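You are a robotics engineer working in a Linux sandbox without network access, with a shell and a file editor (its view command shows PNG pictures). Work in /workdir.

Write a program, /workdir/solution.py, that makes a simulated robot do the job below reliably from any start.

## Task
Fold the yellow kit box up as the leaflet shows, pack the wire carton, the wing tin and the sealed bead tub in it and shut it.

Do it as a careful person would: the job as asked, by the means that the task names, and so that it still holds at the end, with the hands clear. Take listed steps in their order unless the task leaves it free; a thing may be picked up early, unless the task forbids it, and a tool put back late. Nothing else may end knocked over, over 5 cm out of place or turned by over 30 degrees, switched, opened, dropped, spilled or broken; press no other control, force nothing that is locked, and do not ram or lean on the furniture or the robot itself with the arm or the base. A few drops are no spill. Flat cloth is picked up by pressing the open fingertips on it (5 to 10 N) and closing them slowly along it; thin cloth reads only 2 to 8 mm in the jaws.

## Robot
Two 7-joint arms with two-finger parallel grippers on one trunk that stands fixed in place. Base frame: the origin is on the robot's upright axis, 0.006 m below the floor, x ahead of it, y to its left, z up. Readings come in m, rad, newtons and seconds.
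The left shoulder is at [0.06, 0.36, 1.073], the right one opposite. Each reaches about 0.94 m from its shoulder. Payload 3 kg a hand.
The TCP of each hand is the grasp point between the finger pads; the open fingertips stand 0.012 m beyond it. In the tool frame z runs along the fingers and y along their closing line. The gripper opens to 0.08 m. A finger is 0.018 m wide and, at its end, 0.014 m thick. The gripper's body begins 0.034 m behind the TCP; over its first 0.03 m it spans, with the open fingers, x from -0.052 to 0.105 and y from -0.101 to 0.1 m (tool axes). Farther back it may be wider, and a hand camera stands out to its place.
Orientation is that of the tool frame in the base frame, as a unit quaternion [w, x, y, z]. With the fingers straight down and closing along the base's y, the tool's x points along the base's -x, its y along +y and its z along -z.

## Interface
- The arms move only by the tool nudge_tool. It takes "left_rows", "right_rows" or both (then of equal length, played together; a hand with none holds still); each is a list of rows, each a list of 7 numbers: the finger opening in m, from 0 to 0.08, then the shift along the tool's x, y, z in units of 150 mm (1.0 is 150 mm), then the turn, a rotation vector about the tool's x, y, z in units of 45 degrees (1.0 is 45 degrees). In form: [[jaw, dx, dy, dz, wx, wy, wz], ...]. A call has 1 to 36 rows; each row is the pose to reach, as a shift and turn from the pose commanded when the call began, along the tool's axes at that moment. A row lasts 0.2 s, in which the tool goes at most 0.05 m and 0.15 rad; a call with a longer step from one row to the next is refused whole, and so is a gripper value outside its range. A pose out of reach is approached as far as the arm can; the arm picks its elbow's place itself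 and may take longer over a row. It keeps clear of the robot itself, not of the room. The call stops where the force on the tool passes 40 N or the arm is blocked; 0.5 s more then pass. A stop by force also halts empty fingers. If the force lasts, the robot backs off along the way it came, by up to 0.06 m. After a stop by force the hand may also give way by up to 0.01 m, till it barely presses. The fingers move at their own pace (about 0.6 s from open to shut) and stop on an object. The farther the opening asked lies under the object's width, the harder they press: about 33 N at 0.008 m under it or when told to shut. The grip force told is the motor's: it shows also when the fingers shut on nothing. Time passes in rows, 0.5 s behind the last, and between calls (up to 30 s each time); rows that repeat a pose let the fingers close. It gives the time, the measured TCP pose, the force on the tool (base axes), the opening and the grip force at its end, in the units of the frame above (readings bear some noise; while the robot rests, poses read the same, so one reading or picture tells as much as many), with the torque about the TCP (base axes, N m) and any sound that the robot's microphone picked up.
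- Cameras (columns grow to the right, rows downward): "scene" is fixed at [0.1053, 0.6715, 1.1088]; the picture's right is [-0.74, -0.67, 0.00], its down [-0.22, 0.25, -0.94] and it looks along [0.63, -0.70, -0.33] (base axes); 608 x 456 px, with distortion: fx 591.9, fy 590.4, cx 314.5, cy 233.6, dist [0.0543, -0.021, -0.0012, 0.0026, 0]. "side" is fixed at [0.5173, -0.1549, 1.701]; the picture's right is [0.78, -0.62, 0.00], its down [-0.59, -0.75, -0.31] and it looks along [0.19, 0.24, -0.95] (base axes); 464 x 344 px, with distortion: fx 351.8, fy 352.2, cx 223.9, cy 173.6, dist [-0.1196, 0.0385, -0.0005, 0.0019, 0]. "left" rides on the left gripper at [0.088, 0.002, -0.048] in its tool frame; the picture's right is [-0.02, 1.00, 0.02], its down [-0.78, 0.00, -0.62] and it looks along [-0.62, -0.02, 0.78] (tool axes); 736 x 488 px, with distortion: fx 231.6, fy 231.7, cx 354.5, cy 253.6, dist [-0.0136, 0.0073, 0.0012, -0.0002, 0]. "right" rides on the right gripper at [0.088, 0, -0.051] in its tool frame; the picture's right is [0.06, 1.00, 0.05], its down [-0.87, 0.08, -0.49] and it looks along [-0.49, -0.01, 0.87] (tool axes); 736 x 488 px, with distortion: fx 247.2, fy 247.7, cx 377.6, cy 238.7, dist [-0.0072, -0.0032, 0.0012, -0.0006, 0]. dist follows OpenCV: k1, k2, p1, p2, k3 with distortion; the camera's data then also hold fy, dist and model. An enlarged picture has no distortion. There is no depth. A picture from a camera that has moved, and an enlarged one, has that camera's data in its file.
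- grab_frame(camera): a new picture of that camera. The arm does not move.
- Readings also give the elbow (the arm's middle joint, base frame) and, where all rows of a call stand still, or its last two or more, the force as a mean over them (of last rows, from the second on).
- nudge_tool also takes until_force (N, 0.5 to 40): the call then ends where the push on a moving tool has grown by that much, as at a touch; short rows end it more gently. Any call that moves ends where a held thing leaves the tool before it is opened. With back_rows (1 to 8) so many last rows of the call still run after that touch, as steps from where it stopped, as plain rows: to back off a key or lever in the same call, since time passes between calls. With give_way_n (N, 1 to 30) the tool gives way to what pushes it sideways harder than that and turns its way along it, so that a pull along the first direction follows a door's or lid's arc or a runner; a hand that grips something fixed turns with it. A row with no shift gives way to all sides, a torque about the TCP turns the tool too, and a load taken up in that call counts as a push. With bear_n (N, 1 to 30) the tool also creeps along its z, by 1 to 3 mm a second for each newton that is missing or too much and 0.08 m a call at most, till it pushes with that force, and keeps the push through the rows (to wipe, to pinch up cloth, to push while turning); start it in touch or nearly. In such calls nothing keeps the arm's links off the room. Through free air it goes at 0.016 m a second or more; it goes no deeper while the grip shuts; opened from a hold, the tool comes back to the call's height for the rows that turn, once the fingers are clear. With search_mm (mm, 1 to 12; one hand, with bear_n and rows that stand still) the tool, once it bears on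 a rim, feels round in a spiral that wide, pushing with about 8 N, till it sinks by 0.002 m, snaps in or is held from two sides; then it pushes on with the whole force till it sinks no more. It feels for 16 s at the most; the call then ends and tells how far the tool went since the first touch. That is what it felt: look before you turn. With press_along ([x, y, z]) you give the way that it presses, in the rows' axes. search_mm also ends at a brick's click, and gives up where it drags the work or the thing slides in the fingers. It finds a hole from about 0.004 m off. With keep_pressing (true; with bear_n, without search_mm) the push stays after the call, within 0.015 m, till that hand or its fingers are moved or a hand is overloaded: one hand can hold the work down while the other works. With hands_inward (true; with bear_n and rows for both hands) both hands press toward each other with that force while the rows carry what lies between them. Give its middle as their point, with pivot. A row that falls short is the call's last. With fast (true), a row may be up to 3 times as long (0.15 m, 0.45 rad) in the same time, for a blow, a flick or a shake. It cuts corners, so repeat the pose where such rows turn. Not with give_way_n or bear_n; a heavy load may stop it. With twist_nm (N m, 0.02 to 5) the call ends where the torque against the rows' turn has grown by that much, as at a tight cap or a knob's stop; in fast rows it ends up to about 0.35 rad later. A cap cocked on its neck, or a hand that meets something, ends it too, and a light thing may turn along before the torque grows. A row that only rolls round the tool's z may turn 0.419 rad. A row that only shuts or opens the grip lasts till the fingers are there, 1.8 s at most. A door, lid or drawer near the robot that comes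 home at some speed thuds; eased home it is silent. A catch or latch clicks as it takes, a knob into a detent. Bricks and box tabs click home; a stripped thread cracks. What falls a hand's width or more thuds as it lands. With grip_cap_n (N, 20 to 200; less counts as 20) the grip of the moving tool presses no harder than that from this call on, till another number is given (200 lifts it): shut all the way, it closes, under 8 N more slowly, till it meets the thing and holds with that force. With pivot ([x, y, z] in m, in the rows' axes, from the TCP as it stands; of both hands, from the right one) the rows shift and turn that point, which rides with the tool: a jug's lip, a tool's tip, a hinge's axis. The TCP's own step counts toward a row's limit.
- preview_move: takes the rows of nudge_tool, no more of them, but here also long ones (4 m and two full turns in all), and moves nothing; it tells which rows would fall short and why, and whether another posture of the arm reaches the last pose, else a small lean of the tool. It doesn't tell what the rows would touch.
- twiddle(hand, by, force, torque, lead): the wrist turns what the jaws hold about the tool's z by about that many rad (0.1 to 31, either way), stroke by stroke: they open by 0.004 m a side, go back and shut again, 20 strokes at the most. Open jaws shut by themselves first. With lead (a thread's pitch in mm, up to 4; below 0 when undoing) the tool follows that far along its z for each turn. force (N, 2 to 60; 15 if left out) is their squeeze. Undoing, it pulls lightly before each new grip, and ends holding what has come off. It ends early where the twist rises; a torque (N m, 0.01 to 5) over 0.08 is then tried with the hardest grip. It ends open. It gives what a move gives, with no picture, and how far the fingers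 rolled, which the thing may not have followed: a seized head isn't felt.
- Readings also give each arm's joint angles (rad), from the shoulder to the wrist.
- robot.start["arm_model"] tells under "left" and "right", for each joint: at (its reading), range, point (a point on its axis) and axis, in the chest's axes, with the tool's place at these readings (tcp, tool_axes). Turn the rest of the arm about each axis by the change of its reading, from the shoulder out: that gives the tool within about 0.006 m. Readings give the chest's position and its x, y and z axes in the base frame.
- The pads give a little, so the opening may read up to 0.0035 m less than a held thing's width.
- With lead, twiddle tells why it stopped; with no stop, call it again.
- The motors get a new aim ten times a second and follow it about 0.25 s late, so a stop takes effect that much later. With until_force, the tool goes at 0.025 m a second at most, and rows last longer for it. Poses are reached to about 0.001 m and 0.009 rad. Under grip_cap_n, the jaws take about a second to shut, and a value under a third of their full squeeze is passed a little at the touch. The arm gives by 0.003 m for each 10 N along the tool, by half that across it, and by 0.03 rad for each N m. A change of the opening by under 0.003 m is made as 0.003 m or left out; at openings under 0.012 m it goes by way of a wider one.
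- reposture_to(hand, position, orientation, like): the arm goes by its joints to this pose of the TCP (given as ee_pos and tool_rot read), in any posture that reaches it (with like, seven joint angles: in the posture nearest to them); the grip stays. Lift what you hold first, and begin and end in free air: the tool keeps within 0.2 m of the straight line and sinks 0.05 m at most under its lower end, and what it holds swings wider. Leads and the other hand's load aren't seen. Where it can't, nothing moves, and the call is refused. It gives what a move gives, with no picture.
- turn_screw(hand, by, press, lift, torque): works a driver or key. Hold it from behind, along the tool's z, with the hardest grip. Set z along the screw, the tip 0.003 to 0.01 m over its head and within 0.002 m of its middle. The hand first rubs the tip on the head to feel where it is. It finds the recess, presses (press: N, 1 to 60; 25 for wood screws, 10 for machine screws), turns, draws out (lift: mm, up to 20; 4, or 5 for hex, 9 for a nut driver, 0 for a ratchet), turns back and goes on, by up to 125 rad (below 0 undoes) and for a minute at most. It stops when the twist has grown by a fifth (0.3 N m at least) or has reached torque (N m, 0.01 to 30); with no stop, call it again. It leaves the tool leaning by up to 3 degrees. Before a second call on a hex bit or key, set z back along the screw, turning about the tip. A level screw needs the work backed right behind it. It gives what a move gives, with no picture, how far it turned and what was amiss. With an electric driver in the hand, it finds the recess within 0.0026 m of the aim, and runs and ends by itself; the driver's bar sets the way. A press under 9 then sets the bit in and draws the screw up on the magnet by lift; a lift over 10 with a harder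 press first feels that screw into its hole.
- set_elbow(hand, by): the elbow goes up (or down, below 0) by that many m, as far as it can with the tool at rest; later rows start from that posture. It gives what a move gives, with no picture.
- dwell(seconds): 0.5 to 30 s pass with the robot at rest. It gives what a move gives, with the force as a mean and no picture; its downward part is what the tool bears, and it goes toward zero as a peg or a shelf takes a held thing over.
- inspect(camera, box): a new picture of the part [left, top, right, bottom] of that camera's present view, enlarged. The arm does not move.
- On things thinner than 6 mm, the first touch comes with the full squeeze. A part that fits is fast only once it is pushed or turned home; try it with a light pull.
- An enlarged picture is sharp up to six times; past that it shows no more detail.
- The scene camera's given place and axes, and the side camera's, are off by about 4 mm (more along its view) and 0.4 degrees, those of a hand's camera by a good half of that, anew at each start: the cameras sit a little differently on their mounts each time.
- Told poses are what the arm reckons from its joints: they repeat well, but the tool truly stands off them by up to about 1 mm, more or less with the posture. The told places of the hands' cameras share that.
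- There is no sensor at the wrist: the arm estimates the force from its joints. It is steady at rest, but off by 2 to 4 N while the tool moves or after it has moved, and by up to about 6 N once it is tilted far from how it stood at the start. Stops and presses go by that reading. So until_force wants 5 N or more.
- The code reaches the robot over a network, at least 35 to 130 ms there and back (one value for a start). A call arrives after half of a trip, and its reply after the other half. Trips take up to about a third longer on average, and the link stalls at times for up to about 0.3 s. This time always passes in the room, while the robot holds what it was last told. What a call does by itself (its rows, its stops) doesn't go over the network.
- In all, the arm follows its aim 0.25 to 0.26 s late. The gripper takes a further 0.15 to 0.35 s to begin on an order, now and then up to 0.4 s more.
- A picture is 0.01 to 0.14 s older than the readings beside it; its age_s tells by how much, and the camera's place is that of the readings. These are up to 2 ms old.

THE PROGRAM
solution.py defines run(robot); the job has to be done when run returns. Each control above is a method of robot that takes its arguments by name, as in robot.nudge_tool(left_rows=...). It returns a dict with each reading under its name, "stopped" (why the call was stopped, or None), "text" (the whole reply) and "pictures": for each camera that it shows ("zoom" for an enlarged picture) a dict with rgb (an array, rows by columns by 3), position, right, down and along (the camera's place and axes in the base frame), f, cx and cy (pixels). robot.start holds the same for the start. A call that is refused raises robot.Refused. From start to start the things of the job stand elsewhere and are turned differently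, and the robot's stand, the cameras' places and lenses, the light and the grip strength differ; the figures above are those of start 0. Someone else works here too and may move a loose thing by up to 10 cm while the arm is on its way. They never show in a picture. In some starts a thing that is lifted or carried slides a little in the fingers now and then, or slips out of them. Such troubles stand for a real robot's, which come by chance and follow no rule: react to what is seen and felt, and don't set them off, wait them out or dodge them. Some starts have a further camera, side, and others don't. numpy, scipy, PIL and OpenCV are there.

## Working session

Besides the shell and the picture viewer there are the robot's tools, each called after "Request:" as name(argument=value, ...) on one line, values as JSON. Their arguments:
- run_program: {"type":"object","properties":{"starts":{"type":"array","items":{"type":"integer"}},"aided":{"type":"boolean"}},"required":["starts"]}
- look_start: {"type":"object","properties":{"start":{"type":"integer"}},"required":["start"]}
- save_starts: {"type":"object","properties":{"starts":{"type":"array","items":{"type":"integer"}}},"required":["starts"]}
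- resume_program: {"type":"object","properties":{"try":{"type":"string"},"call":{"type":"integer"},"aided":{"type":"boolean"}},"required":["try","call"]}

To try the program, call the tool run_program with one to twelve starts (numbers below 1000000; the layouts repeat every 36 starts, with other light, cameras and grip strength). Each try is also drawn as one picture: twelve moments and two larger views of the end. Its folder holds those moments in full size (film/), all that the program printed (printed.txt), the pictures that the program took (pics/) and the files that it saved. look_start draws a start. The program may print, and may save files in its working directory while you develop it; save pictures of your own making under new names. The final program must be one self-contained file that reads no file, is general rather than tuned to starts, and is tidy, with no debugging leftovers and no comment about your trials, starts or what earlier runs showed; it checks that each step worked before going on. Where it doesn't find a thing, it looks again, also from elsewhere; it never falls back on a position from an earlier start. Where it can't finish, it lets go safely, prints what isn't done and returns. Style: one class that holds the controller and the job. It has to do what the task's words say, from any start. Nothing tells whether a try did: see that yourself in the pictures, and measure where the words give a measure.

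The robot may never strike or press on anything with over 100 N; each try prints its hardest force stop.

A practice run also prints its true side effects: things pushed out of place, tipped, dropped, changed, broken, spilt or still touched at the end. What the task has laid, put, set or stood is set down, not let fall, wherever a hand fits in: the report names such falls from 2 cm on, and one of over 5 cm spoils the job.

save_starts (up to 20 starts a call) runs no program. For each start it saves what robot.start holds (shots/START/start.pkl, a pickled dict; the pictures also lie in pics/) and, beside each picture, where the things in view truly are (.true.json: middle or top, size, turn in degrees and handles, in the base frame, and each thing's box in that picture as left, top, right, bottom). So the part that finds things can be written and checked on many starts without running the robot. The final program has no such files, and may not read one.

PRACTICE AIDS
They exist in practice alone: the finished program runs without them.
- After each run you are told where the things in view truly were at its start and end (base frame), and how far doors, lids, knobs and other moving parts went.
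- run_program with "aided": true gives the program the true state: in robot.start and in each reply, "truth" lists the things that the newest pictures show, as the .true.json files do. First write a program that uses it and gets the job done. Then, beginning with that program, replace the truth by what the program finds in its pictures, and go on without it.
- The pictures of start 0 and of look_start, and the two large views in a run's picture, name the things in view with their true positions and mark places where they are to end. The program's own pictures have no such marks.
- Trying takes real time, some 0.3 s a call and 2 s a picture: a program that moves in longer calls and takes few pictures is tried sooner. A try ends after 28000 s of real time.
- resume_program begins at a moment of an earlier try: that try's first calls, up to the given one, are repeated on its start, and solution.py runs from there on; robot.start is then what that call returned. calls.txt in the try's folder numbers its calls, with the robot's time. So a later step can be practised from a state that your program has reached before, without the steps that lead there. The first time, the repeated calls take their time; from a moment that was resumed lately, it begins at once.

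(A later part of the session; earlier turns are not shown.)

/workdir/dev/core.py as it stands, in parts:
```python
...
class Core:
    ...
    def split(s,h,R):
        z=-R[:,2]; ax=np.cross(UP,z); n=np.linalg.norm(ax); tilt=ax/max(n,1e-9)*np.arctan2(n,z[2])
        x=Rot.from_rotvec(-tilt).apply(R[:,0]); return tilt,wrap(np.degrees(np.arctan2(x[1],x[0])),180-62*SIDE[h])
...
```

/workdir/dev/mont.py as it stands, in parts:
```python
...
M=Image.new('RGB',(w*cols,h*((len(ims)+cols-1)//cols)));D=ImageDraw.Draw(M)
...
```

View /workdir/runs/087_start26/film.png

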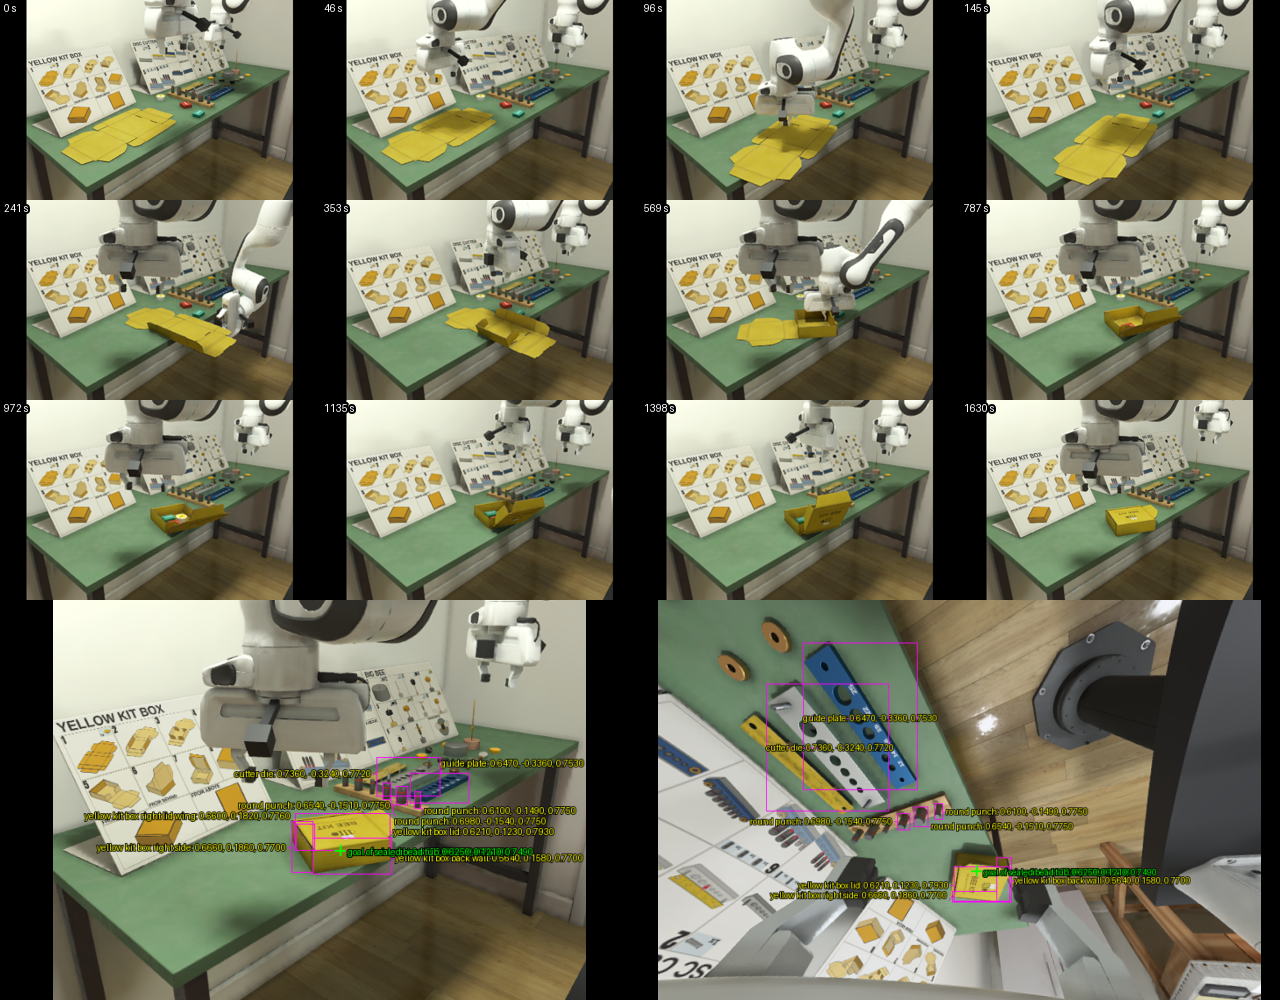

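View /workdir/runs/087_start29/film.png

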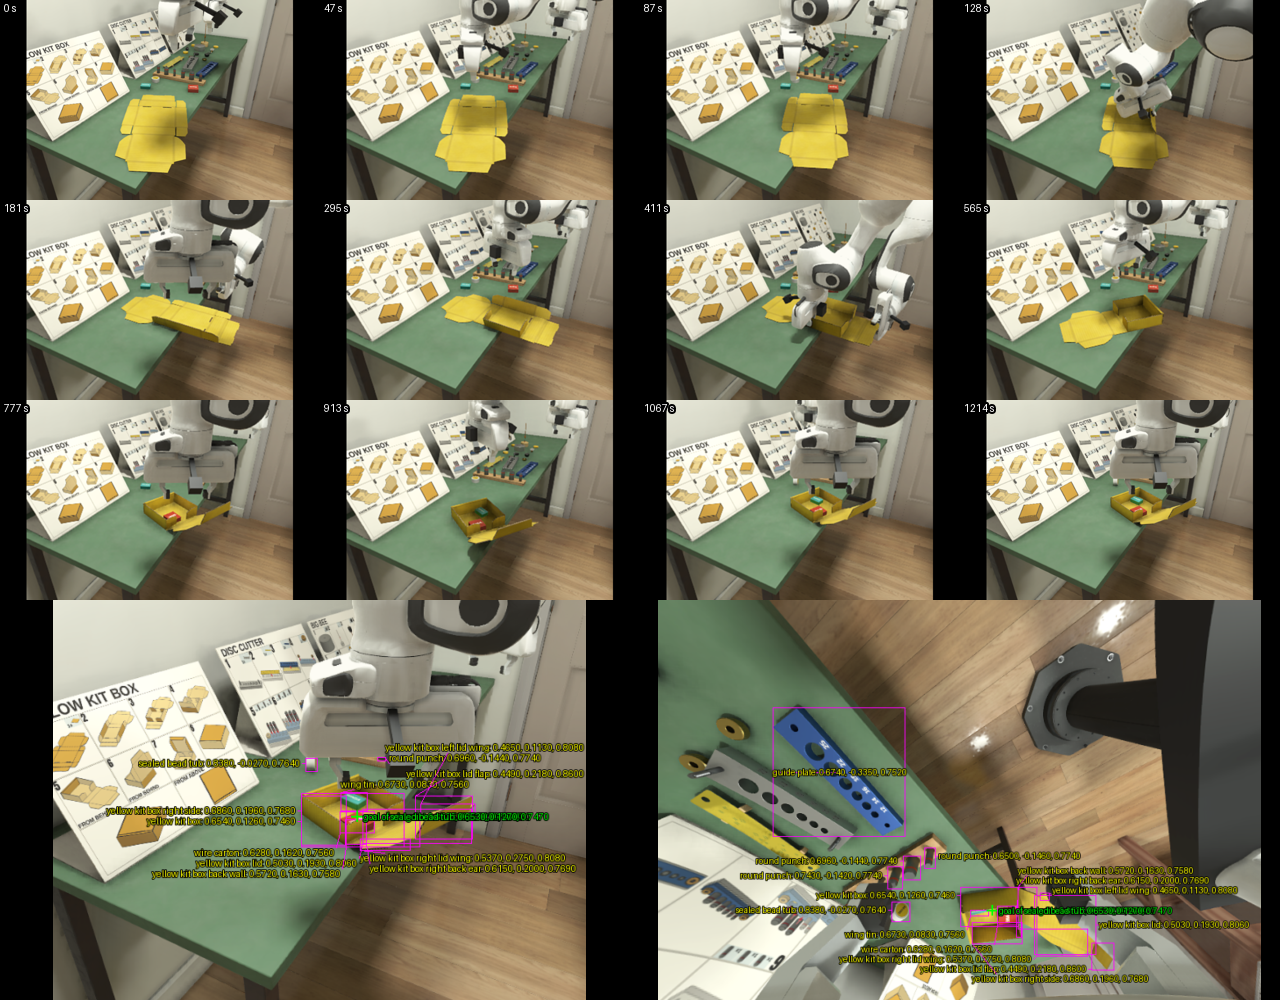

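```bash
cd /workdir && cat dev/mont.py; ls runs/087_start29/pics/*.png | sed 's/.*\///' | tr '\n' ' '; echo; grep -n grab runs/087_start29/calls.txt | awk '{print $1, $2}' | sed 's/.*://' | tr '\n' ';'; echo; echo; ls runs/087_start26/pics/*.png | sed 's/.*\///' | tr '\n' ' '; echo;  grep -n grab runs/087_start26/calls.txt | awk '{print $1, $2}' | sed 's/.*://' | tr '\n' ';'
```

```text
import sys,glob
from PIL import Image,ImageDraw
# mont.py out cols scale files...
out,cols,sc=sys.argv[1],int(sys.argv[2]),float(sys.argv[3]); fs=sys.argv[4:]
ims=[Image.open(f).convert('RGB') for f in fs]
ims=[i.resize((int(i.width*sc),int(i.height*sc)),Image.LANCZOS) for i in ims]
w=max(i.width for i in ims);h=max(i.height for i in ims)
M=Image.new('RGB',(w*cols,h*((len(ims)+cols-1)//cols)));D=ImageDraw.Draw(M)
for k,i in enumerate(ims):
    M.paste(i,(w*(k%cols),h*(k//cols))); D.rectangle([w*(k%cols),h*(k//cols),w*(k%cols)+90,h*(k//cols)+11],fill='black'); D.text((w*(k%cols)+2,h*(k//cols)),fs[k].split('/')[-1][:-4],fill='white')
M.save(out)
000_left.png 000_right.png 000_scene.png 000_side.png 006_left.png 010_left.png 020_left.png 024_left.png 028_left.png 033_right.png 034_right.png 037_right.png 049_left.png 053_left.png 058_right.png 077_left.png 081_left.png 096_left.png 100_left.png 118_left.png 122_left.png 155_left.png 159_left.png 198_left.png 201_left.png 228_left.png 231_left.png 245_left.png 248_left.png 276_left.png 279_left.png 296_left.png 300_left.png 313_left.png 316_left.png 343_left.png 346_left.png 360_left.png 363_left.png 367_right.png 372_right.png 378_left.png 398_left.png 401_left.png 404_left.png 407_left.png 411_right.png 415_right.png 422_left.png 427_right.png 431_right.png 436_left.png 446_right.png 450_right.png 455_left.png 464_right.png 468_right.png 475_left.png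 492_left.png 495_left.png 498_left.png 502_left.png 515_left.png 518_left.png 522_right.png 525_right.png 530_right.png 538_right.png 541_right.png 545_right.png 567_left.png 570_left.png 583_left.png 586_left.png 590_right.png 594_right.png 597_right.png 600_right.png 603_right.png 607_left.png 610_left.png 618_left.png 621_left.png 625_right.png 628_right.png 631_right.png 635_right.png 638_right.png 642_left.png 645_left.png 653_left.png 656_left.png 660_right.png 663_right.png 666_right.png 669_right.png 672_right.png 677_left.png 680_left.png 688_left.png 691_left.png 
4 21.2;7 27.1;15 41.8;18 47.7;21 54.6;25 61.3;26 61.6;29 65.2;38 82.4;41 88.2;45 96.0;60 138.2;63 144.0;76 165.4;79 171.3;95 215.2;98 221.1;128 289.5;131 295.4;166 381.8;169 387.7;193 439.4;196 445.3;209 469.2;212 475.1;238 525.2;241 531.0;257 559.8;260 565.7;273 586.7;276 592.6;301 653.2;304 659.1;317 680.6;320 686.5;324 695.4;328 699.8;334 708.0;353 738.0;356 743.9;359 750.7;362 756.6;366 766.0;370 770.5;376 783.2;381 791.9;385 796.3;390 807.6;399 822.9;403 827.3;408 838.0;417 853.1;421 857.6;427 867.7;444 895.1;447 901.0;450 908.4;453 914.3;466 935.5;469 941.4;473 950.9;476 954.5;480 963.7;488 977.5;491 981.0;495 989.4;516 1022.6;519 1028.5;532 1047.8;535 1053.7;539 1063.2;542 1066.8;545 1070.1;548 1075.0;551 1077.3;555 1084.7;558 1087.1;566 1096.8;569 1102.7;573 1112.0;576 1115.5;579 1118.8;582 1123.7;585 1125.9;589 1133.4;592 1135.6;600 1146.9;603 1152.8;607 1162.0;610 1165.6;613 1168.8;616 1173.7;619 1177.5;623 1184.9;626 1187.1;634 1198.2;637 1204.0;

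000_left.png 000_right.png 000_scene.png 000_side.png 006_left.png 010_left.png 020_left.png 024_left.png 028_left.png 033_right.png 034_right.png 037_right.png 049_left.png 053_left.png 063_left.png 067_left.png 077_left.png 081_left.png 090_left.png 094_left.png 098_right.png 117_left.png 120_left.png 135_left.png 139_left.png 157_left.png 161_left.png 194_left.png 198_left.png 236_left.png 239_left.png 265_left.png 268_left.png 282_left.png 285_left.png 313_left.png 316_left.png 333_left.png 336_left.png 350_left.png 353_left.png 380_left.png 383_left.png 396_left.png 399_left.png 404_right.png 408_right.png 412_right.png 432_left.png 435_left.png 438_left.png 441_left.png 445_right.png 449_right.png 454_right.png 472_left.png 475_left.png 478_left.png 482_left.png 495_left.png 498_left.png 502_right.png 506_right.png 511_right.png 519_right.png 523_right.png 527_right.png 546_left.png 549_left.png 552_left.png 555_left.png 559_right.png 574_left.png 577_left.png 625_left.png 628_left.png 641_left.png 644_left.png 667_left.png 670_left.png 673_left.png 676_left.png 690_left.png 693_left.png 706_left.png 709_left.png 732_left.png 735_left.png 748_left.png 751_left.png 765_left.png 768_left.png 781_left.png 784_left.png 807_left.png 810_left.png 823_left.png 826_left.png 865_left.png 868_left.png 872_left.png 
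4 20.4;7 26.3;15 40.5;18 46.4;21 52.7;25 59.4;26 59.7;29 63.4;38 80.1;41 86.1;49 100.6;52 106.5;60 120.8;63 126.7;71 140.4;74 146.3;78 153.1;93 194.4;96 200.2;109 223.0;112 228.9;128 273.0;131 278.9;161 348.3;164 354.1;199 439.5;202 445.4;226 496.1;229 502.0;242 525.7;245 531.5;271 581.0;274 586.9;290 615.9;293 621.8;306 643.0;309 648.9;334 709.5;337 715.3;350 736.3;353 742.1;357 751.3;361 755.8;365 760.3;384 791.0;387 796.8;390 803.7;393 809.5;397 818.8;401 823.3;405 829.3;423 856.9;426 862.8;429 869.6;432 875.5;445 896.1;448 902.0;452 912.3;456 916.7;460 925.1;468 936.6;472 941.0;476 944.9;494 975.6;497 981.4;500 988.1;503 994.0;507 1002.7;521 1023.5;524 1029.5;570 1136.4;573 1142.2;586 1163.7;589 1169.6;611 1216.8;614 1222.6;617 1232.8;620 1238.7;633 1262.6;636 1268.5;649 1288.4;652 1294.3;674 1342.3;677 1348.3;690 1372.3;693 1378.2;706 1398.5;709 1404.4;722 1423.7;725 1429.5;747 1478.8;750 1484.7;763 1509.9;766 1515.8;804 1609.6;807 1615.5;811 1624.0;
```

```bash
cd /workdir && cat > dev/crop.py <<'EOF'
#!/usr/bin/env python3
"""crop.py out run cols x0 y0 x1 y1 scale names..."""
import sys,glob
from PIL import Image,ImageDraw
out,run,cols=sys.argv[1],sys.argv[2],int(sys.argv[3]); box=list(map(int,sys.argv[4:8])); sc=float(sys.argv[8])
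fs=[sorted(glob.glob(f'/workdir/runs/{run}/pics/{int(n):03d}_*.png'))[0] for n in sys.argv[9:]]
ims=[Image.open(f).convert('RGB').crop(box) for f in fs]; ims=[i.resize((int(i.width*sc),int(i.height*sc)),Image.LANCZOS) for i in ims]
w,h=ims[0].size; M=Image.new('RGB',(w*cols,h*((len(ims)+cols-1)//cols)));D=ImageDraw.Draw(M)
for k,i in enumerate(ims):
    M.paste(i,(w*(k%cols),h*(k//cols))); D.rectangle([w*(k%cols),h*(k//cols),w*(k%cols)+60,h*(k//cols)+11],fill='black'); D.text((w*(k%cols)+2,h*(k//cols)),fs[k].split('/')[-1][:-4],fill='white')
M.save(out)
EOF
chmod +x dev/crop.py; dev/crop.py /tmp/a.png 087_start26 4 190 0 550 260 0.9 574 577 625 628 641 644 667 670 673 676 690 693 732 735 865 872; python3 dev/mont.py /tmp/b.png 4 .45 runs/087_start29/pics/{411,422,436,455,464,475,492,515,522,530,538,545,567,583,590,594}_*.png
```

```text
(no output)
```

View /tmp/a.png

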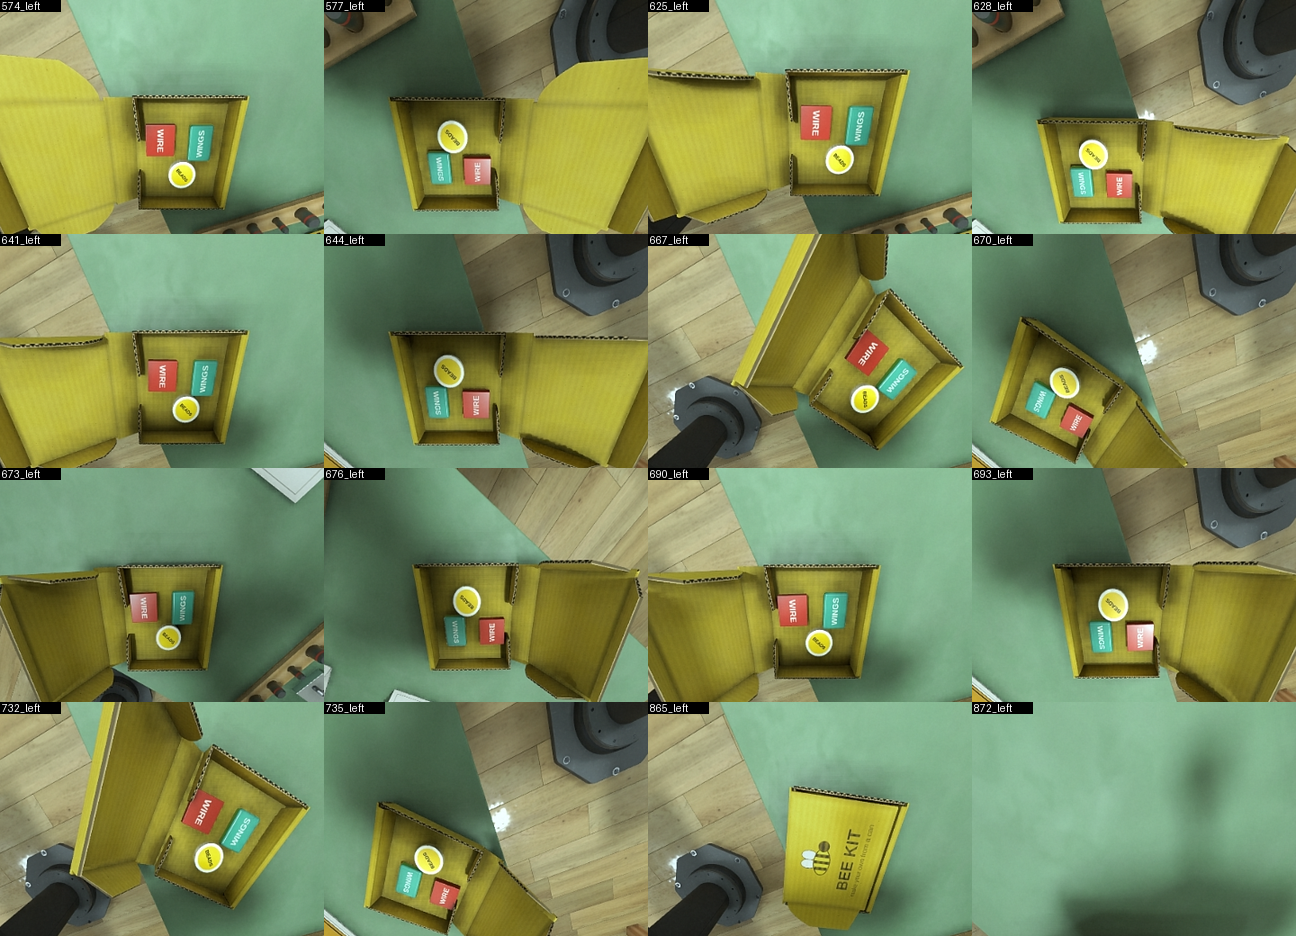

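View /tmp/b.png

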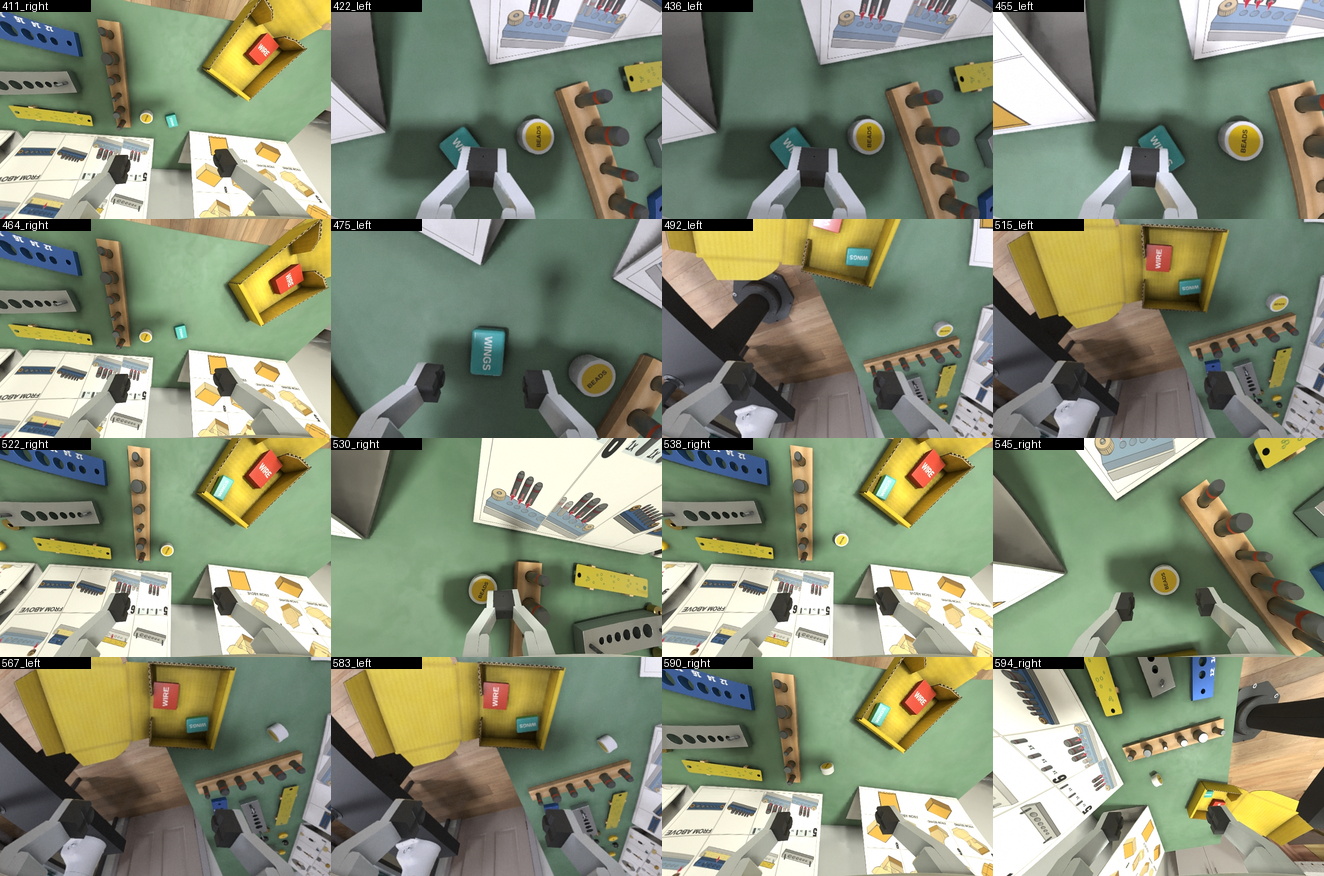

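```bash
cd /workdir; dev/B; sed -n 427,447p runs/087_start29/calls.txt | tr '\n' ';'; echo; sed -n 495,516p runs/087_start29/calls.txt | tr '\n' ';'
```

```text
427 867.7 s grab_frame;428 870.7 s nudge_tool;429 872.3 s nudge_tool;430 874.1 s nudge_tool;431 875.3 s nudge_tool;432 877.1 s nudge_tool;433 878.5 s nudge_tool;434 879.8 s nudge_tool;435 881.2 s nudge_tool;436 882.3 s nudge_tool;437 884.6 s nudge_tool;438 886.6 s nudge_tool;439 888.0 s nudge_tool;440 889.8 s nudge_tool;441 891.1 s nudge_tool;442 893.8 s reposture_to;443 895.0 s nudge_tool;444 895.1 s grab_frame;445 900.1 s reposture_to;446 900.9 s nudge_tool;447 901.0 s grab_frame;
495 989.4 s grab_frame;496 992.3 s nudge_tool;497 993.9 s nudge_tool;498 995.3 s nudge_tool;499 996.4 s nudge_tool;500 998.2 s nudge_tool;501 1000.0 s nudge_tool;502 1001.4 s nudge_tool;503 1002.7 s nudge_tool;504 1004.1 s nudge_tool;505 1005.1 s nudge_tool;506 1006.8 s nudge_tool;507 1012.0 s nudge_tool;508 1012.8 s nudge_tool;509 1013.8 s nudge_tool;510 1014.9 s nudge_tool;511 1015.9 s nudge_tool;512 1017.1 s nudge_tool;513 1020.0 s reposture_to;514 1021.7 s reposture_to;515 1022.5 s nudge_tool;516 1022.6 s grab_frame;
```

Request:
run_program(starts=[26,29], aided=true)

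```text
start 26: the program ran to its end; ended at 1269 s after 629 calls; force stops 0; side effects: none; picture: runs/088_start26/film.png
truly, at the start (base frame, m): yellow kit box middle [0.731, 0.209, 0.748], turned 3.0 degrees; wire carton middle [0.688, -0.078, 0.755], turned 152.0 degrees; yellow kit box inside top [0.731, 0.211, 0.749], turned 3.0 degrees; wing tin middle [0.587, -0.03, 0.755], turned 94.0 degrees; sealed bead tub middle [0.844, -0.078, 0.755], turned -48.0 degrees; round punch middle [0.654, -0.151, 0.775], turned -93.0 degrees; guide plate middle [0.647, -0.336, 0.753], turned -91.0 degrees; round punch middle [0.61, -0.149, 0.775], turned -93.0 degrees; round punch middle [0.698, -0.154, 0.775], turned -93.0 degrees; cutter die middle [0.736, -0.324, 0.772], turned -92.0 degrees; round punch middle [0.743, -0.156, 0.775], turned -93.0 degrees; punch stand middle [0.72, -0.155, 0.754], turned -93.0 degrees; round punch middle [0.787, -0.158, 0.775], turned -93.0 degrees; can strip middle [0.823, -0.328, 0.759], turned -87.0 degrees; round punch middle [0.831, -0.16, 0.775], turned -93.0 degrees; strip rest middle [0.823, -0.328, 0.752], turned -87.0 degrees
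truly, at the end (base frame, m): yellow kit box middle [0.63, 0.116, 0.748], turned 62.0 degrees; yellow kit box inside top [0.628, 0.117, 0.749], turned 62.0 degrees; round punch middle [0.61, -0.149, 0.775], turned -93.0 degrees; yellow kit box back wall middle [0.566, 0.15, 0.77], turned to 87.3 degrees (shut 90.0, open 0.0); guide plate middle [0.647, -0.336, 0.753], turned -91.0 degrees; round punch middle [0.654, -0.151, 0.775], turned -93.0 degrees; yellow kit box right lid wing middle [0.659, 0.181, 0.775], turned to 92.4 degrees (shut 90.0, open 0.0); yellow kit box right side middle [0.666, 0.184, 0.77], turned to 89.3 degrees (shut 90.0, open 0.0); yellow kit box lid middle [0.624, 0.119, 0.791], turned to 93.6 degrees (shut 90.0, open 0.0); round punch middle [0.698, -0.154, 0.775], turned -93.0 degrees; cutter die middle [0.736, -0.324, 0.772], turned -92.0 degrees; round punch middle [0.743, -0.156, 0.775], turned -93.0 degrees; punch stand middle [0.72, -0.155, 0.754], turned -93.0 degrees; yellow kit box left lid wing middle [0.592, 0.056, 0.775], turned to 94.2 degrees (shut 90.0, open 0.0); yellow kit box wall top middle [0.69, 0.084, 0.793], turned to 81.3 degrees (shut 90.0, open 0.0); round punch middle [0.787, -0.158, 0.775], turned -93.0 degrees
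truly, parts that move: yellow kit box left side turns from 90 (shut) to 0 (open) degrees: -0 at the start, -0 to 120 on the way, 90 at the end; yellow kit box left back ear turns from 90 (shut) to 0 (open) degrees: 0 at the start, 0 to 158.1 on the way, 89.4 at the end; yellow kit box left front ear turns from 90 (shut) to 0 (open) degrees: -0 at the start, -0 to 144.4 on the way, 89.6 at the end; yellow kit box back wall turns from 90 (shut) to 0 (open) degrees: -0 at the start, -1.5 to 90.7 on the way, 87.3 at the end; yellow kit box right side turns from 90 (shut) to 0 (open) degrees: -0 at the start, -0 to 134.6 on the way, 89.3 at the end; yellow kit box right back ear turns from 90 (shut) to 0 (open) degrees: 0 at the start, 0 to 159.4 on the way, 89.5 at the end; yellow kit box front wall turns from 90 (shut) to 0 (open) degrees: -0 at the start, -0.1 to 91.1 on the way, 89.4 at the end; yellow kit box lid turns from 90 (shut) to 0 (open) degrees: 0 at the start, -2.5 to 93.6 on the way, 93.6 at the end

start 29: the program ran to its end; ended at 1426 s after 713 calls; force stops 0; side effects: none; picture: runs/088_start29/film.png
truly, at the start (base frame, m): yellow kit box middle [0.7, 0.217, 0.746], turned 25.0 degrees; wire carton middle [0.655, -0.063, 0.753], turned -158.0 degrees; yellow kit box inside top [0.699, 0.218, 0.747], turned 25.0 degrees; wing tin middle [0.864, 0.025, 0.753], turned -157.0 degrees; sealed bead tub middle [0.858, -0.059, 0.755], turned -18.0 degrees; round punch middle [0.65, -0.146, 0.774], turned -87.0 degrees; round punch middle [0.696, -0.144, 0.774], turned -87.0 degrees; round punch middle [0.743, -0.142, 0.774], turned -87.0 degrees; round punch middle [0.789, -0.139, 0.774], turned -87.0 degrees; punch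 stand middle [0.766, -0.141, 0.752], turned -87.0 degrees; round punch middle [0.836, -0.137, 0.774], turned -87.0 degrees; yellow kit box left back ear middle [0.57, 0.26, 0.746], turned to 0.0 degrees (shut 90.0, open 0.0); yellow kit box left lid wing middle [0.54, 0.348, 0.746], turned to 0.0 degrees (shut 90.0, open 0.0); guide plate middle [0.674, -0.335, 0.752], turned -93.0 degrees; yellow kit box back wall middle [0.66, 0.302, 0.746], turned to -0.0 degrees (shut 90.0, open 0.0); yellow kit box lid middle [0.622, 0.383, 0.746], turned to -0.0 degrees (shut 90.0, open 0.0)
truly, at the end (base frame, m): yellow kit box middle [0.656, 0.13, 0.746], turned 61.0 degrees; yellow kit box inside top [0.655, 0.131, 0.747], turned 61.0 degrees; yellow kit box right back ear middle [0.621, 0.208, 0.768], turned to 89.4 degrees (shut 90.0, open 0.0); round punch middle [0.65, -0.146, 0.774], turned -87.0 degrees; yellow kit box back wall middle [0.592, 0.165, 0.768], turned to 87.3 degrees (shut 90.0, open 0.0); guide plate middle [0.674, -0.335, 0.752], turned -93.0 degrees; yellow kit box right lid wing middle [0.686, 0.194, 0.772], turned to 96.0 degrees (shut 90.0, open 0.0); yellow kit box right side middle [0.693, 0.197, 0.768], turned to 89.4 degrees (shut 90.0, open 0.0); round punch middle [0.696, -0.144, 0.774], turned -87.0 degrees; yellow kit box lid middle [0.65, 0.133, 0.789], turned to 94.2 degrees (shut 90.0, open 0.0); round punch middle [0.743, -0.142, 0.774], turned -87.0 degrees; cutter die middle [0.785, -0.358, 0.77], turned -80.0 degrees; punch stand middle [0.766, -0.141, 0.752], turned -87.0 degrees; round punch middle [0.789, -0.139, 0.774], turned -87.0 degrees; yellow kit box left side middle [0.619, 0.063, 0.768], turned to 90.8 degrees (shut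 90.0, open 0.0); yellow kit box wall top middle [0.716, 0.097, 0.791], turned to 91.5 degrees (shut 90.0, open 0.0)
truly, parts that move: yellow kit box left back ear turns from 90 (shut) to 0 (open) degrees: 0 at the start, 0 to 157.3 on the way, 89.4 at the end; yellow kit box left lid wing turns from 90 (shut) to 0 (open) degrees: 0 at the start, -1.8 to 161.9 on the way, 96.2 at the end; yellow kit box back wall turns from 90 (shut) to 0 (open) degrees: -0 at the start, -1.4 to 90.7 on the way, 87.3 at the end; yellow kit box lid turns from 90 (shut) to 0 (open) degrees: -0 at the start, -2.3 to 94.2 on the way, 94.2 at the end; yellow kit box left side turns from 90 (shut) to 0 (open) degrees: 0 at the start, 0 to 120.7 on the way, 90.8 at the end; yellow kit box right side turns from 90 (shut) to 0 (open) degrees: -0 at the start, -0 to 135.2 on the way, 89.4 at the end; yellow kit box right back ear turns from 90 (shut) to 0 (open) degrees: 0 at the start, -1 to 160.7 on the way, 89.4 at the end; yellow kit box front wall turns from 90 (shut) to 0 (open) degrees: -0 at the start, -0.5 to 91.2 on the way, 89.4 at the end
```

```bash
cd /workdir && dev/A '088*' | cut -c1-150; awk 'NR>=524&&NR<=571{printf "%s %.1f %s; ", $1, $2-p, substr($4,1,3)} {p=$2}' runs/087_start26/calls.txt; echo; grep -n "fold_wings" runs/088_start26/full.txt | sed 's/^[0-9]*://' | tail -52 | cut -c1-140; sed -n 775,808p dev/sol.py | cat -n | sed 's/^ *\([0-9]*\)/\1/' | awk '{n=$1+774; $1=""; print n, $0}' | sed -n 14,32p | cut -c1-110
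```

```text
# 088_start26
 ! 251 roll_front:736 go r F1 o26.9 e6 the held thing left the tool
 387 spot carton [0.9 5.1] 1 [3. 3.] tin [-0.3 -0.6] -0 [0. 2.]
 ! 452 pack:924 hover r F3 o0.0 e6 touch
 ! 531 fold_wings:799 go l F5 o21.3 e1 the held thing left the tool
 ! 533 fold_wings:799 go l F0 o15.4 e2 the held thing left the tool
 ! 541 fold_wings:795 go r F10 o40.0 e3 the held thing left the tool
 ! 546 fold_wings:799 go r F9 o16.2 e2 the held thing left the tool
END 627 t=1269
# 088_start29
 ! 230 roll_front:737 go r F2 o18.5 e1 the held thing left the tool
 377 spot
 391 spot
 ! 393 pack:924 hover l F1 o0.0 e5 touch
 409 spot
 ! 411 pack:924 hover l F2 o0.0 e5 touch
 SETBACK 439 ['pack:939'] the wing tin does not reach the floor of the box
 471 spot carton [0.8 8.4] 1 [-0.  1.] tin [0.3 2.2] -0 [3. 4.] tub [0.4 2. ] 18 [1. 1.]
 ! 537 pack:924 hover r F4 o0.0 e10 touch
 ! 616 fold_wings:799 go l F6 o21.2 e1 the held thing left the tool
 ! 618 fold_wings:799 go l F8 o16.0 e3 the held thing left the tool
 ! 629 fold_wings:799 go r F5 o21.7 e4 the held thing left the tool
END 711 t=1426
524 0.1 gra; 525 2.1 nud; 526 3.1 rep; 527 1.5 nud; 528 1.2 nud; 529 4.1 rep; 530 1.4 nud; 531 1.3 nud; 532 1.5 nud; 533 3.8 nud; 534 4.5 dwe; 535 2.2 nud; 536 1.2 nud; 537 2.7 nud; 538 2.0 nud; 539 1.3 nud; 540 1.4 nud; 541 1.2 nud; 542 1.4 nud; 543 1.3 nud; 544 1.2 nud; 545 3.8 nud; 546 4.5 dwe; 547 2.2 nud; 548 1.1 nud; 549 2.8 nud; 550 2.0 nud; 551 1.3 nud; 552 1.3 nud; 553 1.7 nud; 554 1.4 nud; 555 0.8 nud; 556 1.5 nud; 557 1.3 nud; 558 1.4 nud; 559 0.9 nud; 560 22.6 dwe; 561 1.3 nud; 562 1.3 nud; 563 1.4 nud; 564 1.8 nud; 565 1.2 nud; 566 4.0 rep; 567 1.2 nud; 568 2.6 rep; 569 1.0 nud; 570 0.1 gra; 571 5.0 rep; 
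502 fold_wings:776 bring_for_lid l F3 o2.8 g21 e1  
503 fold_wings:776 bring_for_lid l F2 o2.8 g21 e0  
504 fold_wings:776 bring_for_lid l F3 o2.8 g22 e1  x=621 y=29
505 fold_wings:776 bring_for_lid l F2 o30.0 e1  
506 fold_wings:776 bring_for_lid l F2 o30.0 e0  
507 fold_wings:776 bring_for_lid r F1 o80.1  
508 fold_wings:776 bring_for_lid l F3 o30.0 e1  
509 fold_wings:776 bring_for_lid l F2 o30.0  
510 fold_wings:776 bring_for_lid l F2 o79.8 e1  
511 fold_wings:776 bring_for_lid   
512 fold_wings:776 bring_for_lid l F2 o79.8  
513 fold_wings:776 bring_for_lid l F2 o79.8 e0  
514 fold_wings:776 bring_for_lid   
515 fold_wings:786 move l F2 o75.9 e0  
516 fold_wings:786 move l F4 o75.9  
517 fold_wings:786 move l F3 o75.9 e0  
518 fold_wings:786 move r F1 o75.9 e0  
519 fold_wings:786 move r F5 o75.9  
520 fold_wings:786 move r F7 o75.9 e0  
521 fold_wings:787 both l F3 o75.9 e1 r F6 o75.9 e1  
522 fold_wings:788 both l F3 o2.8 g21 e1 r F6 o2.8 g21 e0  ba=53
523 fold_wings:792 crease l F4 o2.8 g21 e1  x=624 rw=101
524 fold_wings:792 crease   
525 fold_wings:792 crease l F3 o2.8 g21 e1  rw=58
526 fold_wings:793 jaws l F4 o39.8 e1  
527 fold_wings:794 go l F4 o39.8 e1  
528 fold_wings:795 go l F4 o40.0 e3  ba=48 li=5 rw=110
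529 fold_wings:796 go l F2 o30.5 e2  
530 fold_wings:797 go l F1 o30.5 e1  rw=131
531 fold_wings:799 go l F5 o21.3 e1 stopped in row 1 (left hand): the held thing left the tool; the commanded pose is now the measured one b
532 fold_wings:799 go l F4 o21.3 e1  
533 fold_wings:799 go l F0 o15.4 e2 stopped in row 2 (left hand): the held thing left the tool; the commanded pose is now the measured one r
534 fold_wings:799 go l F1 o15.4 e2  
535 fold_wings:799 go l F2 o15.7 e1  
536 fold_wings:792 crease r F5 o2.8 g21 e1  lw=101
537 fold_wings:792 crease   
538 fold_wings:792 crease r F3 o2.8 g21 e1  lw=58
539 fold_wings:793 jaws r F3 o39.8 e1  
540 fold_wings:794 go r F5 o39.8 e1  
541 fold_wings:795 go r F10 o40.0 e3 stopped in row 7 (left hand): the held thing left the tool; the commanded pose is now the measured one 
542 fold_wings:795 go r F10 o40.3 e1  lw=103
543 fold_wings:796 go r F8 o30.5 e1  
544 fold_wings:797 go r F9 o30.5 e2  x=630 y=34 ya=66 lw=129
545 fold_wings:799 go r F9 o22.4 e1  lw=138
546 fold_wings:799 go r F9 o16.2 e2 stopped in row 2 (right hand): the held thing left the tool; the commanded pose is now the measured one 
547 fold_wings:799 go r F8 o15.1 g4 e1  
548 fold_wings:799 go r F10 o14.6 e2  lw=158
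549 fold_wings:800 wait   
550 fold_wings:801 both l F5 o14.3 e3 r F5 o14.8 e0  x=633 y=43 lw=135
551 fold_wings:802 both l F5 o28.3 e4 r F6 o28.0 e0  lw=118 rw=136
552 fold_wings:803 both l F3 o70.0 e4 r F5 o70.3 e0  x=638 y=48 ba=43 lw=95 rw=94
553 fold_wings:804 both l F4 o70.0 e4 r F6 o70.3 e0  
788  both(28, 0)
789  for hand in HANDS:
790  self.check_grip(hand)
791  for hand in HANDS:
792  self.crease(hand, lambda a: pose(hand, a), 0, 102, 58, 4)
793  self.jaws(hand, 40)
794  self.go(hand, *(pose(hand, a, 65, 40) for a in sweep(58, 0, 15)), pose(hand, 0, 40, 40, -1))
795  self.go(hand, pose(hand, 0, 2, 40, -1), step=6)
796  self.go(hand, pose(hand, 0, 2, 30, 4))
797  self.go(hand, pose(hand, 0, 0, 30, 8), pose(hand, 0, -4, 30, 11), pose(hand, 0, -16, 30, 11), step=6)
798  for r, jaw, n in ((-16, 22, 8), (-20, 15, 5), (-29, 15, 6)):
799  self.go(hand, pose(hand, 0, r, jaw, n), step=4)
800  self.wait(22)
801  both(-17, 15, 6, 4)
802  both(-17, 28, 11)
803  both(-17, 70, 12)
804  both(50, 70, 12)
805  self.box.update({'left wing': 97, 'right wing': 97})
806 
```

```bash
cd /workdir && dev/F 088_start29 418 442 q | cut -c1-200; dev/F 088_start29 475 500 | cut -c1-120; cat dev/I; dev/I 088_start29 tin | tail -12 | cut -c1-150
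```

```text
418
419 ('right', [0.47, 0.95, 0.03, 0.9, -0.03, 1.3, -1.08], [754.0, 4.0, 958.0], [-1.2, -0.7, 0.7])
420 ('right', [0.47, 0.96, 0.03, 0.92, -0.03, 1.27, -1.08], [754.0, 4.0, 944.0], [-1.4, -0.2, 0.5])
421 ('right', [0.47, 0.96, 0.03, 0.92, -0.03, 1.27, -1.08], [754.0, 4.0, 944.0], [-1.4, -0.2, 0.4])
422
423 ('right', [0.47, 0.95, 0.04, 0.9, -0.03, 1.3, -1.08], [754.0, 4.0, 958.0], [-1.2, 0.1, -0.2])
424 ('right', [0.33, -0.17, -0.06, 2.48, -0.01, 0.83, -0.77], [500.0, -239.0, 994.0], [-1.7, -0.6, 1.0])
425 ('left', [-0.15, -0.2, 0.01, 2.52, 0.0, 0.83, -1.19], [500.0, 421.0, 994.0], [-0.7, -0.3, -1.0])
426 ('left', [0.44, 0.9, 0.02, 1.07, -0.42, 0.92, -2.08], [820.0, 38.0, 958.0], [1.2, 0.5, -0.1])
427 ('left', [0.44, 1.12, -0.0, 1.04, -0.46, 0.75, -2.0], [820.0, 38.0, 821.0], [-0.2, -0.2, -0.2])
428
429 ('left', [0.44, 1.25, -0.01, 0.94, -0.47, 0.71, -1.98], [820.0, 39.0, 763.0], [-0.6, -0.2, 1.2])
430 ('left', [0.44, 1.25, -0.01, 0.94, -0.47, 0.71, -1.98], [820.0, 39.0, 763.0], [-1.3, -0.1, 0.9])
431 ('left', [0.46, 1.09, -0.02, 1.06, -0.43, 0.75, -2.02], [820.0, 40.0, 832.0], [0.0, 2.0, -1.9])
432 ('left', [0.29, 1.14, 0.2, 0.94, -0.22, 0.89, -2.26], [818.0, 39.0, 832.0], [1.4, 0.5, -0.8])
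433 ('left', [0.22, 1.16, 0.33, 0.93, -0.36, 0.9, -3.03], [818.0, 40.0, 832.0], [-1.5, 1.2, -0.1])
434 ('left', [0.14, 1.02, 0.34, 1.14, -0.34, 1.03, -3.06], [776.0, 91.0, 832.0], [0.2, 2.2, -0.6])
435 ('left', [0.02, 0.82, 0.36, 1.53, -0.35, 0.85, -3.06], [731.0, 143.0, 831.0], [-1.3, 1.9, -0.2])
436 ('left', [-0.07, 0.66, 0.35, 1.81, -0.32, 0.72, -3.11], [688.0, 196.0, 831.0], [1.4, 2.0, -1.3])
437 ('left', [-0.05, 0.72, 0.33, 1.8, -0.34, 0.67, -3.09], [690.0, 195.0, 804.0], [-1.5, 2.2, 16.2])
438 ('left', [-0.06, 0.72, 0.33, 1.79, -0.35, 0.67, -3.1], [691.0, 194.0, 804.0], [-1.2, 1.7, 3.2])
439 ('left', [0.46, 1.25, -0.03, 0.94, -0.44, 0.71, -2.0], [820.0, 39.0, 762.0], [-2.0, -0.8, 0.4])
440 ('right', [0.33, -0.17, -0.06, 2.48, -0.01, 0.83, -0.77], [500.0, -239.0, 994.0], [-1.8, -2.0, 1.0])
441 ('right', [0.32, -0.25, -0.05, 2.41, -0.02, 0.98, -0.76], [500.0, -239.0, 1049.0], [-0.2, 1.7, 1.0])
442 ('left', [0.45, 1.25, -0.03, 0.94, -0.44, 0.71, -2.0], [820.0, 40.0, 762.0], [-0.1, 1.0, -1.1])
475 pack:924 hover   
476 pack:924 hover r F1 o79.6 e0  
477 pack:924 hover r F2 o79.6  
478 pack:924 hover l F1 o68.0 e0  
479 pack:924 hover l F2 o68.0  
480 pack:924 hover l F2 o68.0 e0  
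481 pack:924 hover   
482 pack:925 go l F1 o68.0 e0  
483 pack:927 jaws l F1 o47.6 g16 e1  
484 pack:936 carry l F3 o47.6 g17 e1  
485 pack:936 carry l F1 o47.6 g16 e1  
486 pack:936 carry l F3 o47.6 g17 e0  
487 pack:936 carry l F2 o47.6 g17 e0  
488 pack:936 carry l F1 o47.6 g17 e1  
489 pack:936 carry l F1 o47.6 g17 e1  
490 pack:936 carry l F3 o47.6 g17 e0  
491 pack:937 go l F3 o47.6 g17 e11 row 11 changed by as much as was asked
492 pack:948 go l F1 o47.6 g17 e0  
493 pack:949 jaws l F1 o54.6 e0  
494 pack:950 go l F1 o54.6 e1  
495 pack:951 look l F1 o54.6 e1  
496 pack:951 look l F1 o54.6  
497 pack:951 look l F1 o79.6 e0  
498 pack:951 look   
499 pack:951 look l F1 o79.6  
500 pack:951 look l F1 o79.6 e0  
#!/usr/bin/env python3
"""I run thing: true places of a thing at each spot call"""
import pickle,glob,sys
last=None
for f in sorted(glob.glob(f'/workdir/runs/{sys.argv[1]}/[sl][po]o[tk]_*.pkl'),key=lambda f:f[-7:]):
    d=pickle.load(open(f,'rb')); o=[v for k,v in d['items'].items() if k.endswith(sys.argv[2])]
    if o and (x:=(o[0]['centre'],o[0]['yaw'],o[0]['tilt']))!=last: print(f[-7:-4],*x); last=x
007 [0.864, 0.025, 0.753] -157.0 0
400 [0.863, 0.025, 0.753] -157.0 0
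418 [0.822, 0.038, 0.753] -157.0 0
451 [0.871, 0.081, 0.753] -104.0 0
501 [0.683, 0.203, 0.756] -114.0 0
523 [0.683, 0.103, 0.756] -114.0 0
599 [0.683, 0.051, 0.756] -114.0 0
646 [0.698, 0.06, 0.756] -115.0 0
662 [0.684, 0.137, 0.756] -115.0 0
706 [0.689, 0.134, 0.756] -118.0 0
```

```bash
cd /workdir && grep -h "look.*lw=" runs/0[78]*/log.txt | sed 's/.*lw=/lw=/' | grep rw | tr '\n' ';'; echo; dev/F 088_start29 424 442 | cut -c1-150
```

```text
lw=93/96 rw=97/98;lw=94/95 rw=96/96;lw=93/95 rw=94/96;lw=93/97 rw=98/98;lw=96/97 rw=92/96;lw=92/96 rw=96/98;lw=94/96 rw=97/98;lw=96/96 rw=96/97;lw=90/92 rw=92/95;lw=96/95 rw=97/97;lw=93/95 rw=92/97;lw=96/97 rw=96/98;lw=96/97 rw=98/98;lw=98/96 rw=97/96;lw=93/95 rw=96/97;lw=99/98 rw=98/98;lw=93/96 rw=94/96;lw=98/94 rw=96/95;lw=96/97 rw=98/99;lw=94/96 rw=97/97;lw=98/96 rw=98/97;lw=94/97 rw=91/96;lw=88/92 rw=98/96;lw=96/95 rw=97/96;lw=92/92 rw=100/100;lw=96/95 rw=96/96 rbe=84/96;lw=96/98 rw=97/98;lw=90/95 rw=96/95;lw=93/94 rw=91/93;lw=98/95 rw=94/92;lw=94/95 rw=97/97;lw=93/96 rw=97/98;lw=99/95 rw=94/92;lw=88/90 rw=97/96;lw=96/97 rw=96/98;lw=93/94 rw=97/98;lw=96/95 rw=92/92;lw=100/96 rw=99/97;lw=90/91 rw=96/96;lw=96/96 rw=97/96;lw=94/96 rw=97/98;lw=92/93 rw=94/95;lw=94/95 rw=92/94;lw=93/97 rw=94/97;
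424 pack:924 hover r F2 o79.6  
425 pack:924 hover l F1 o52.1 e0  
426 pack:924 hover l F1 o52.1  
427 pack:924 hover l F0 o52.1 e0  
428 pack:924 hover   
429 pack:925 go l F1 o52.1 e1  
430 pack:927 jaws l F2 o32.8 g16 e0  
431 pack:936 carry l F3 o32.8 g17 e1  
432 pack:936 carry l F2 o32.8 g17 e1  
433 pack:936 carry l F2 o32.8 g17 e1  
434 pack:936 carry l F2 o32.8 g17 e1  
435 pack:936 carry l F2 o32.8 g16 e1  
436 pack:936 carry l F3 o32.8 g17 e0  
437 pack:936 carry l F16 o33.1 g18 e9  ba=36 to=90 in=89
438 pack:937 go l F4 o33.4 g18 e41 row 3 changed by as much as was asked
439 pack:942 go l F2 o52.3 e1  
440 let_go:386 release r F3 o79.6 e0  
441 let_go:386 release r F2 o79.6 e0  
442 let_go:386 release l F1 o80.0 e1  
```

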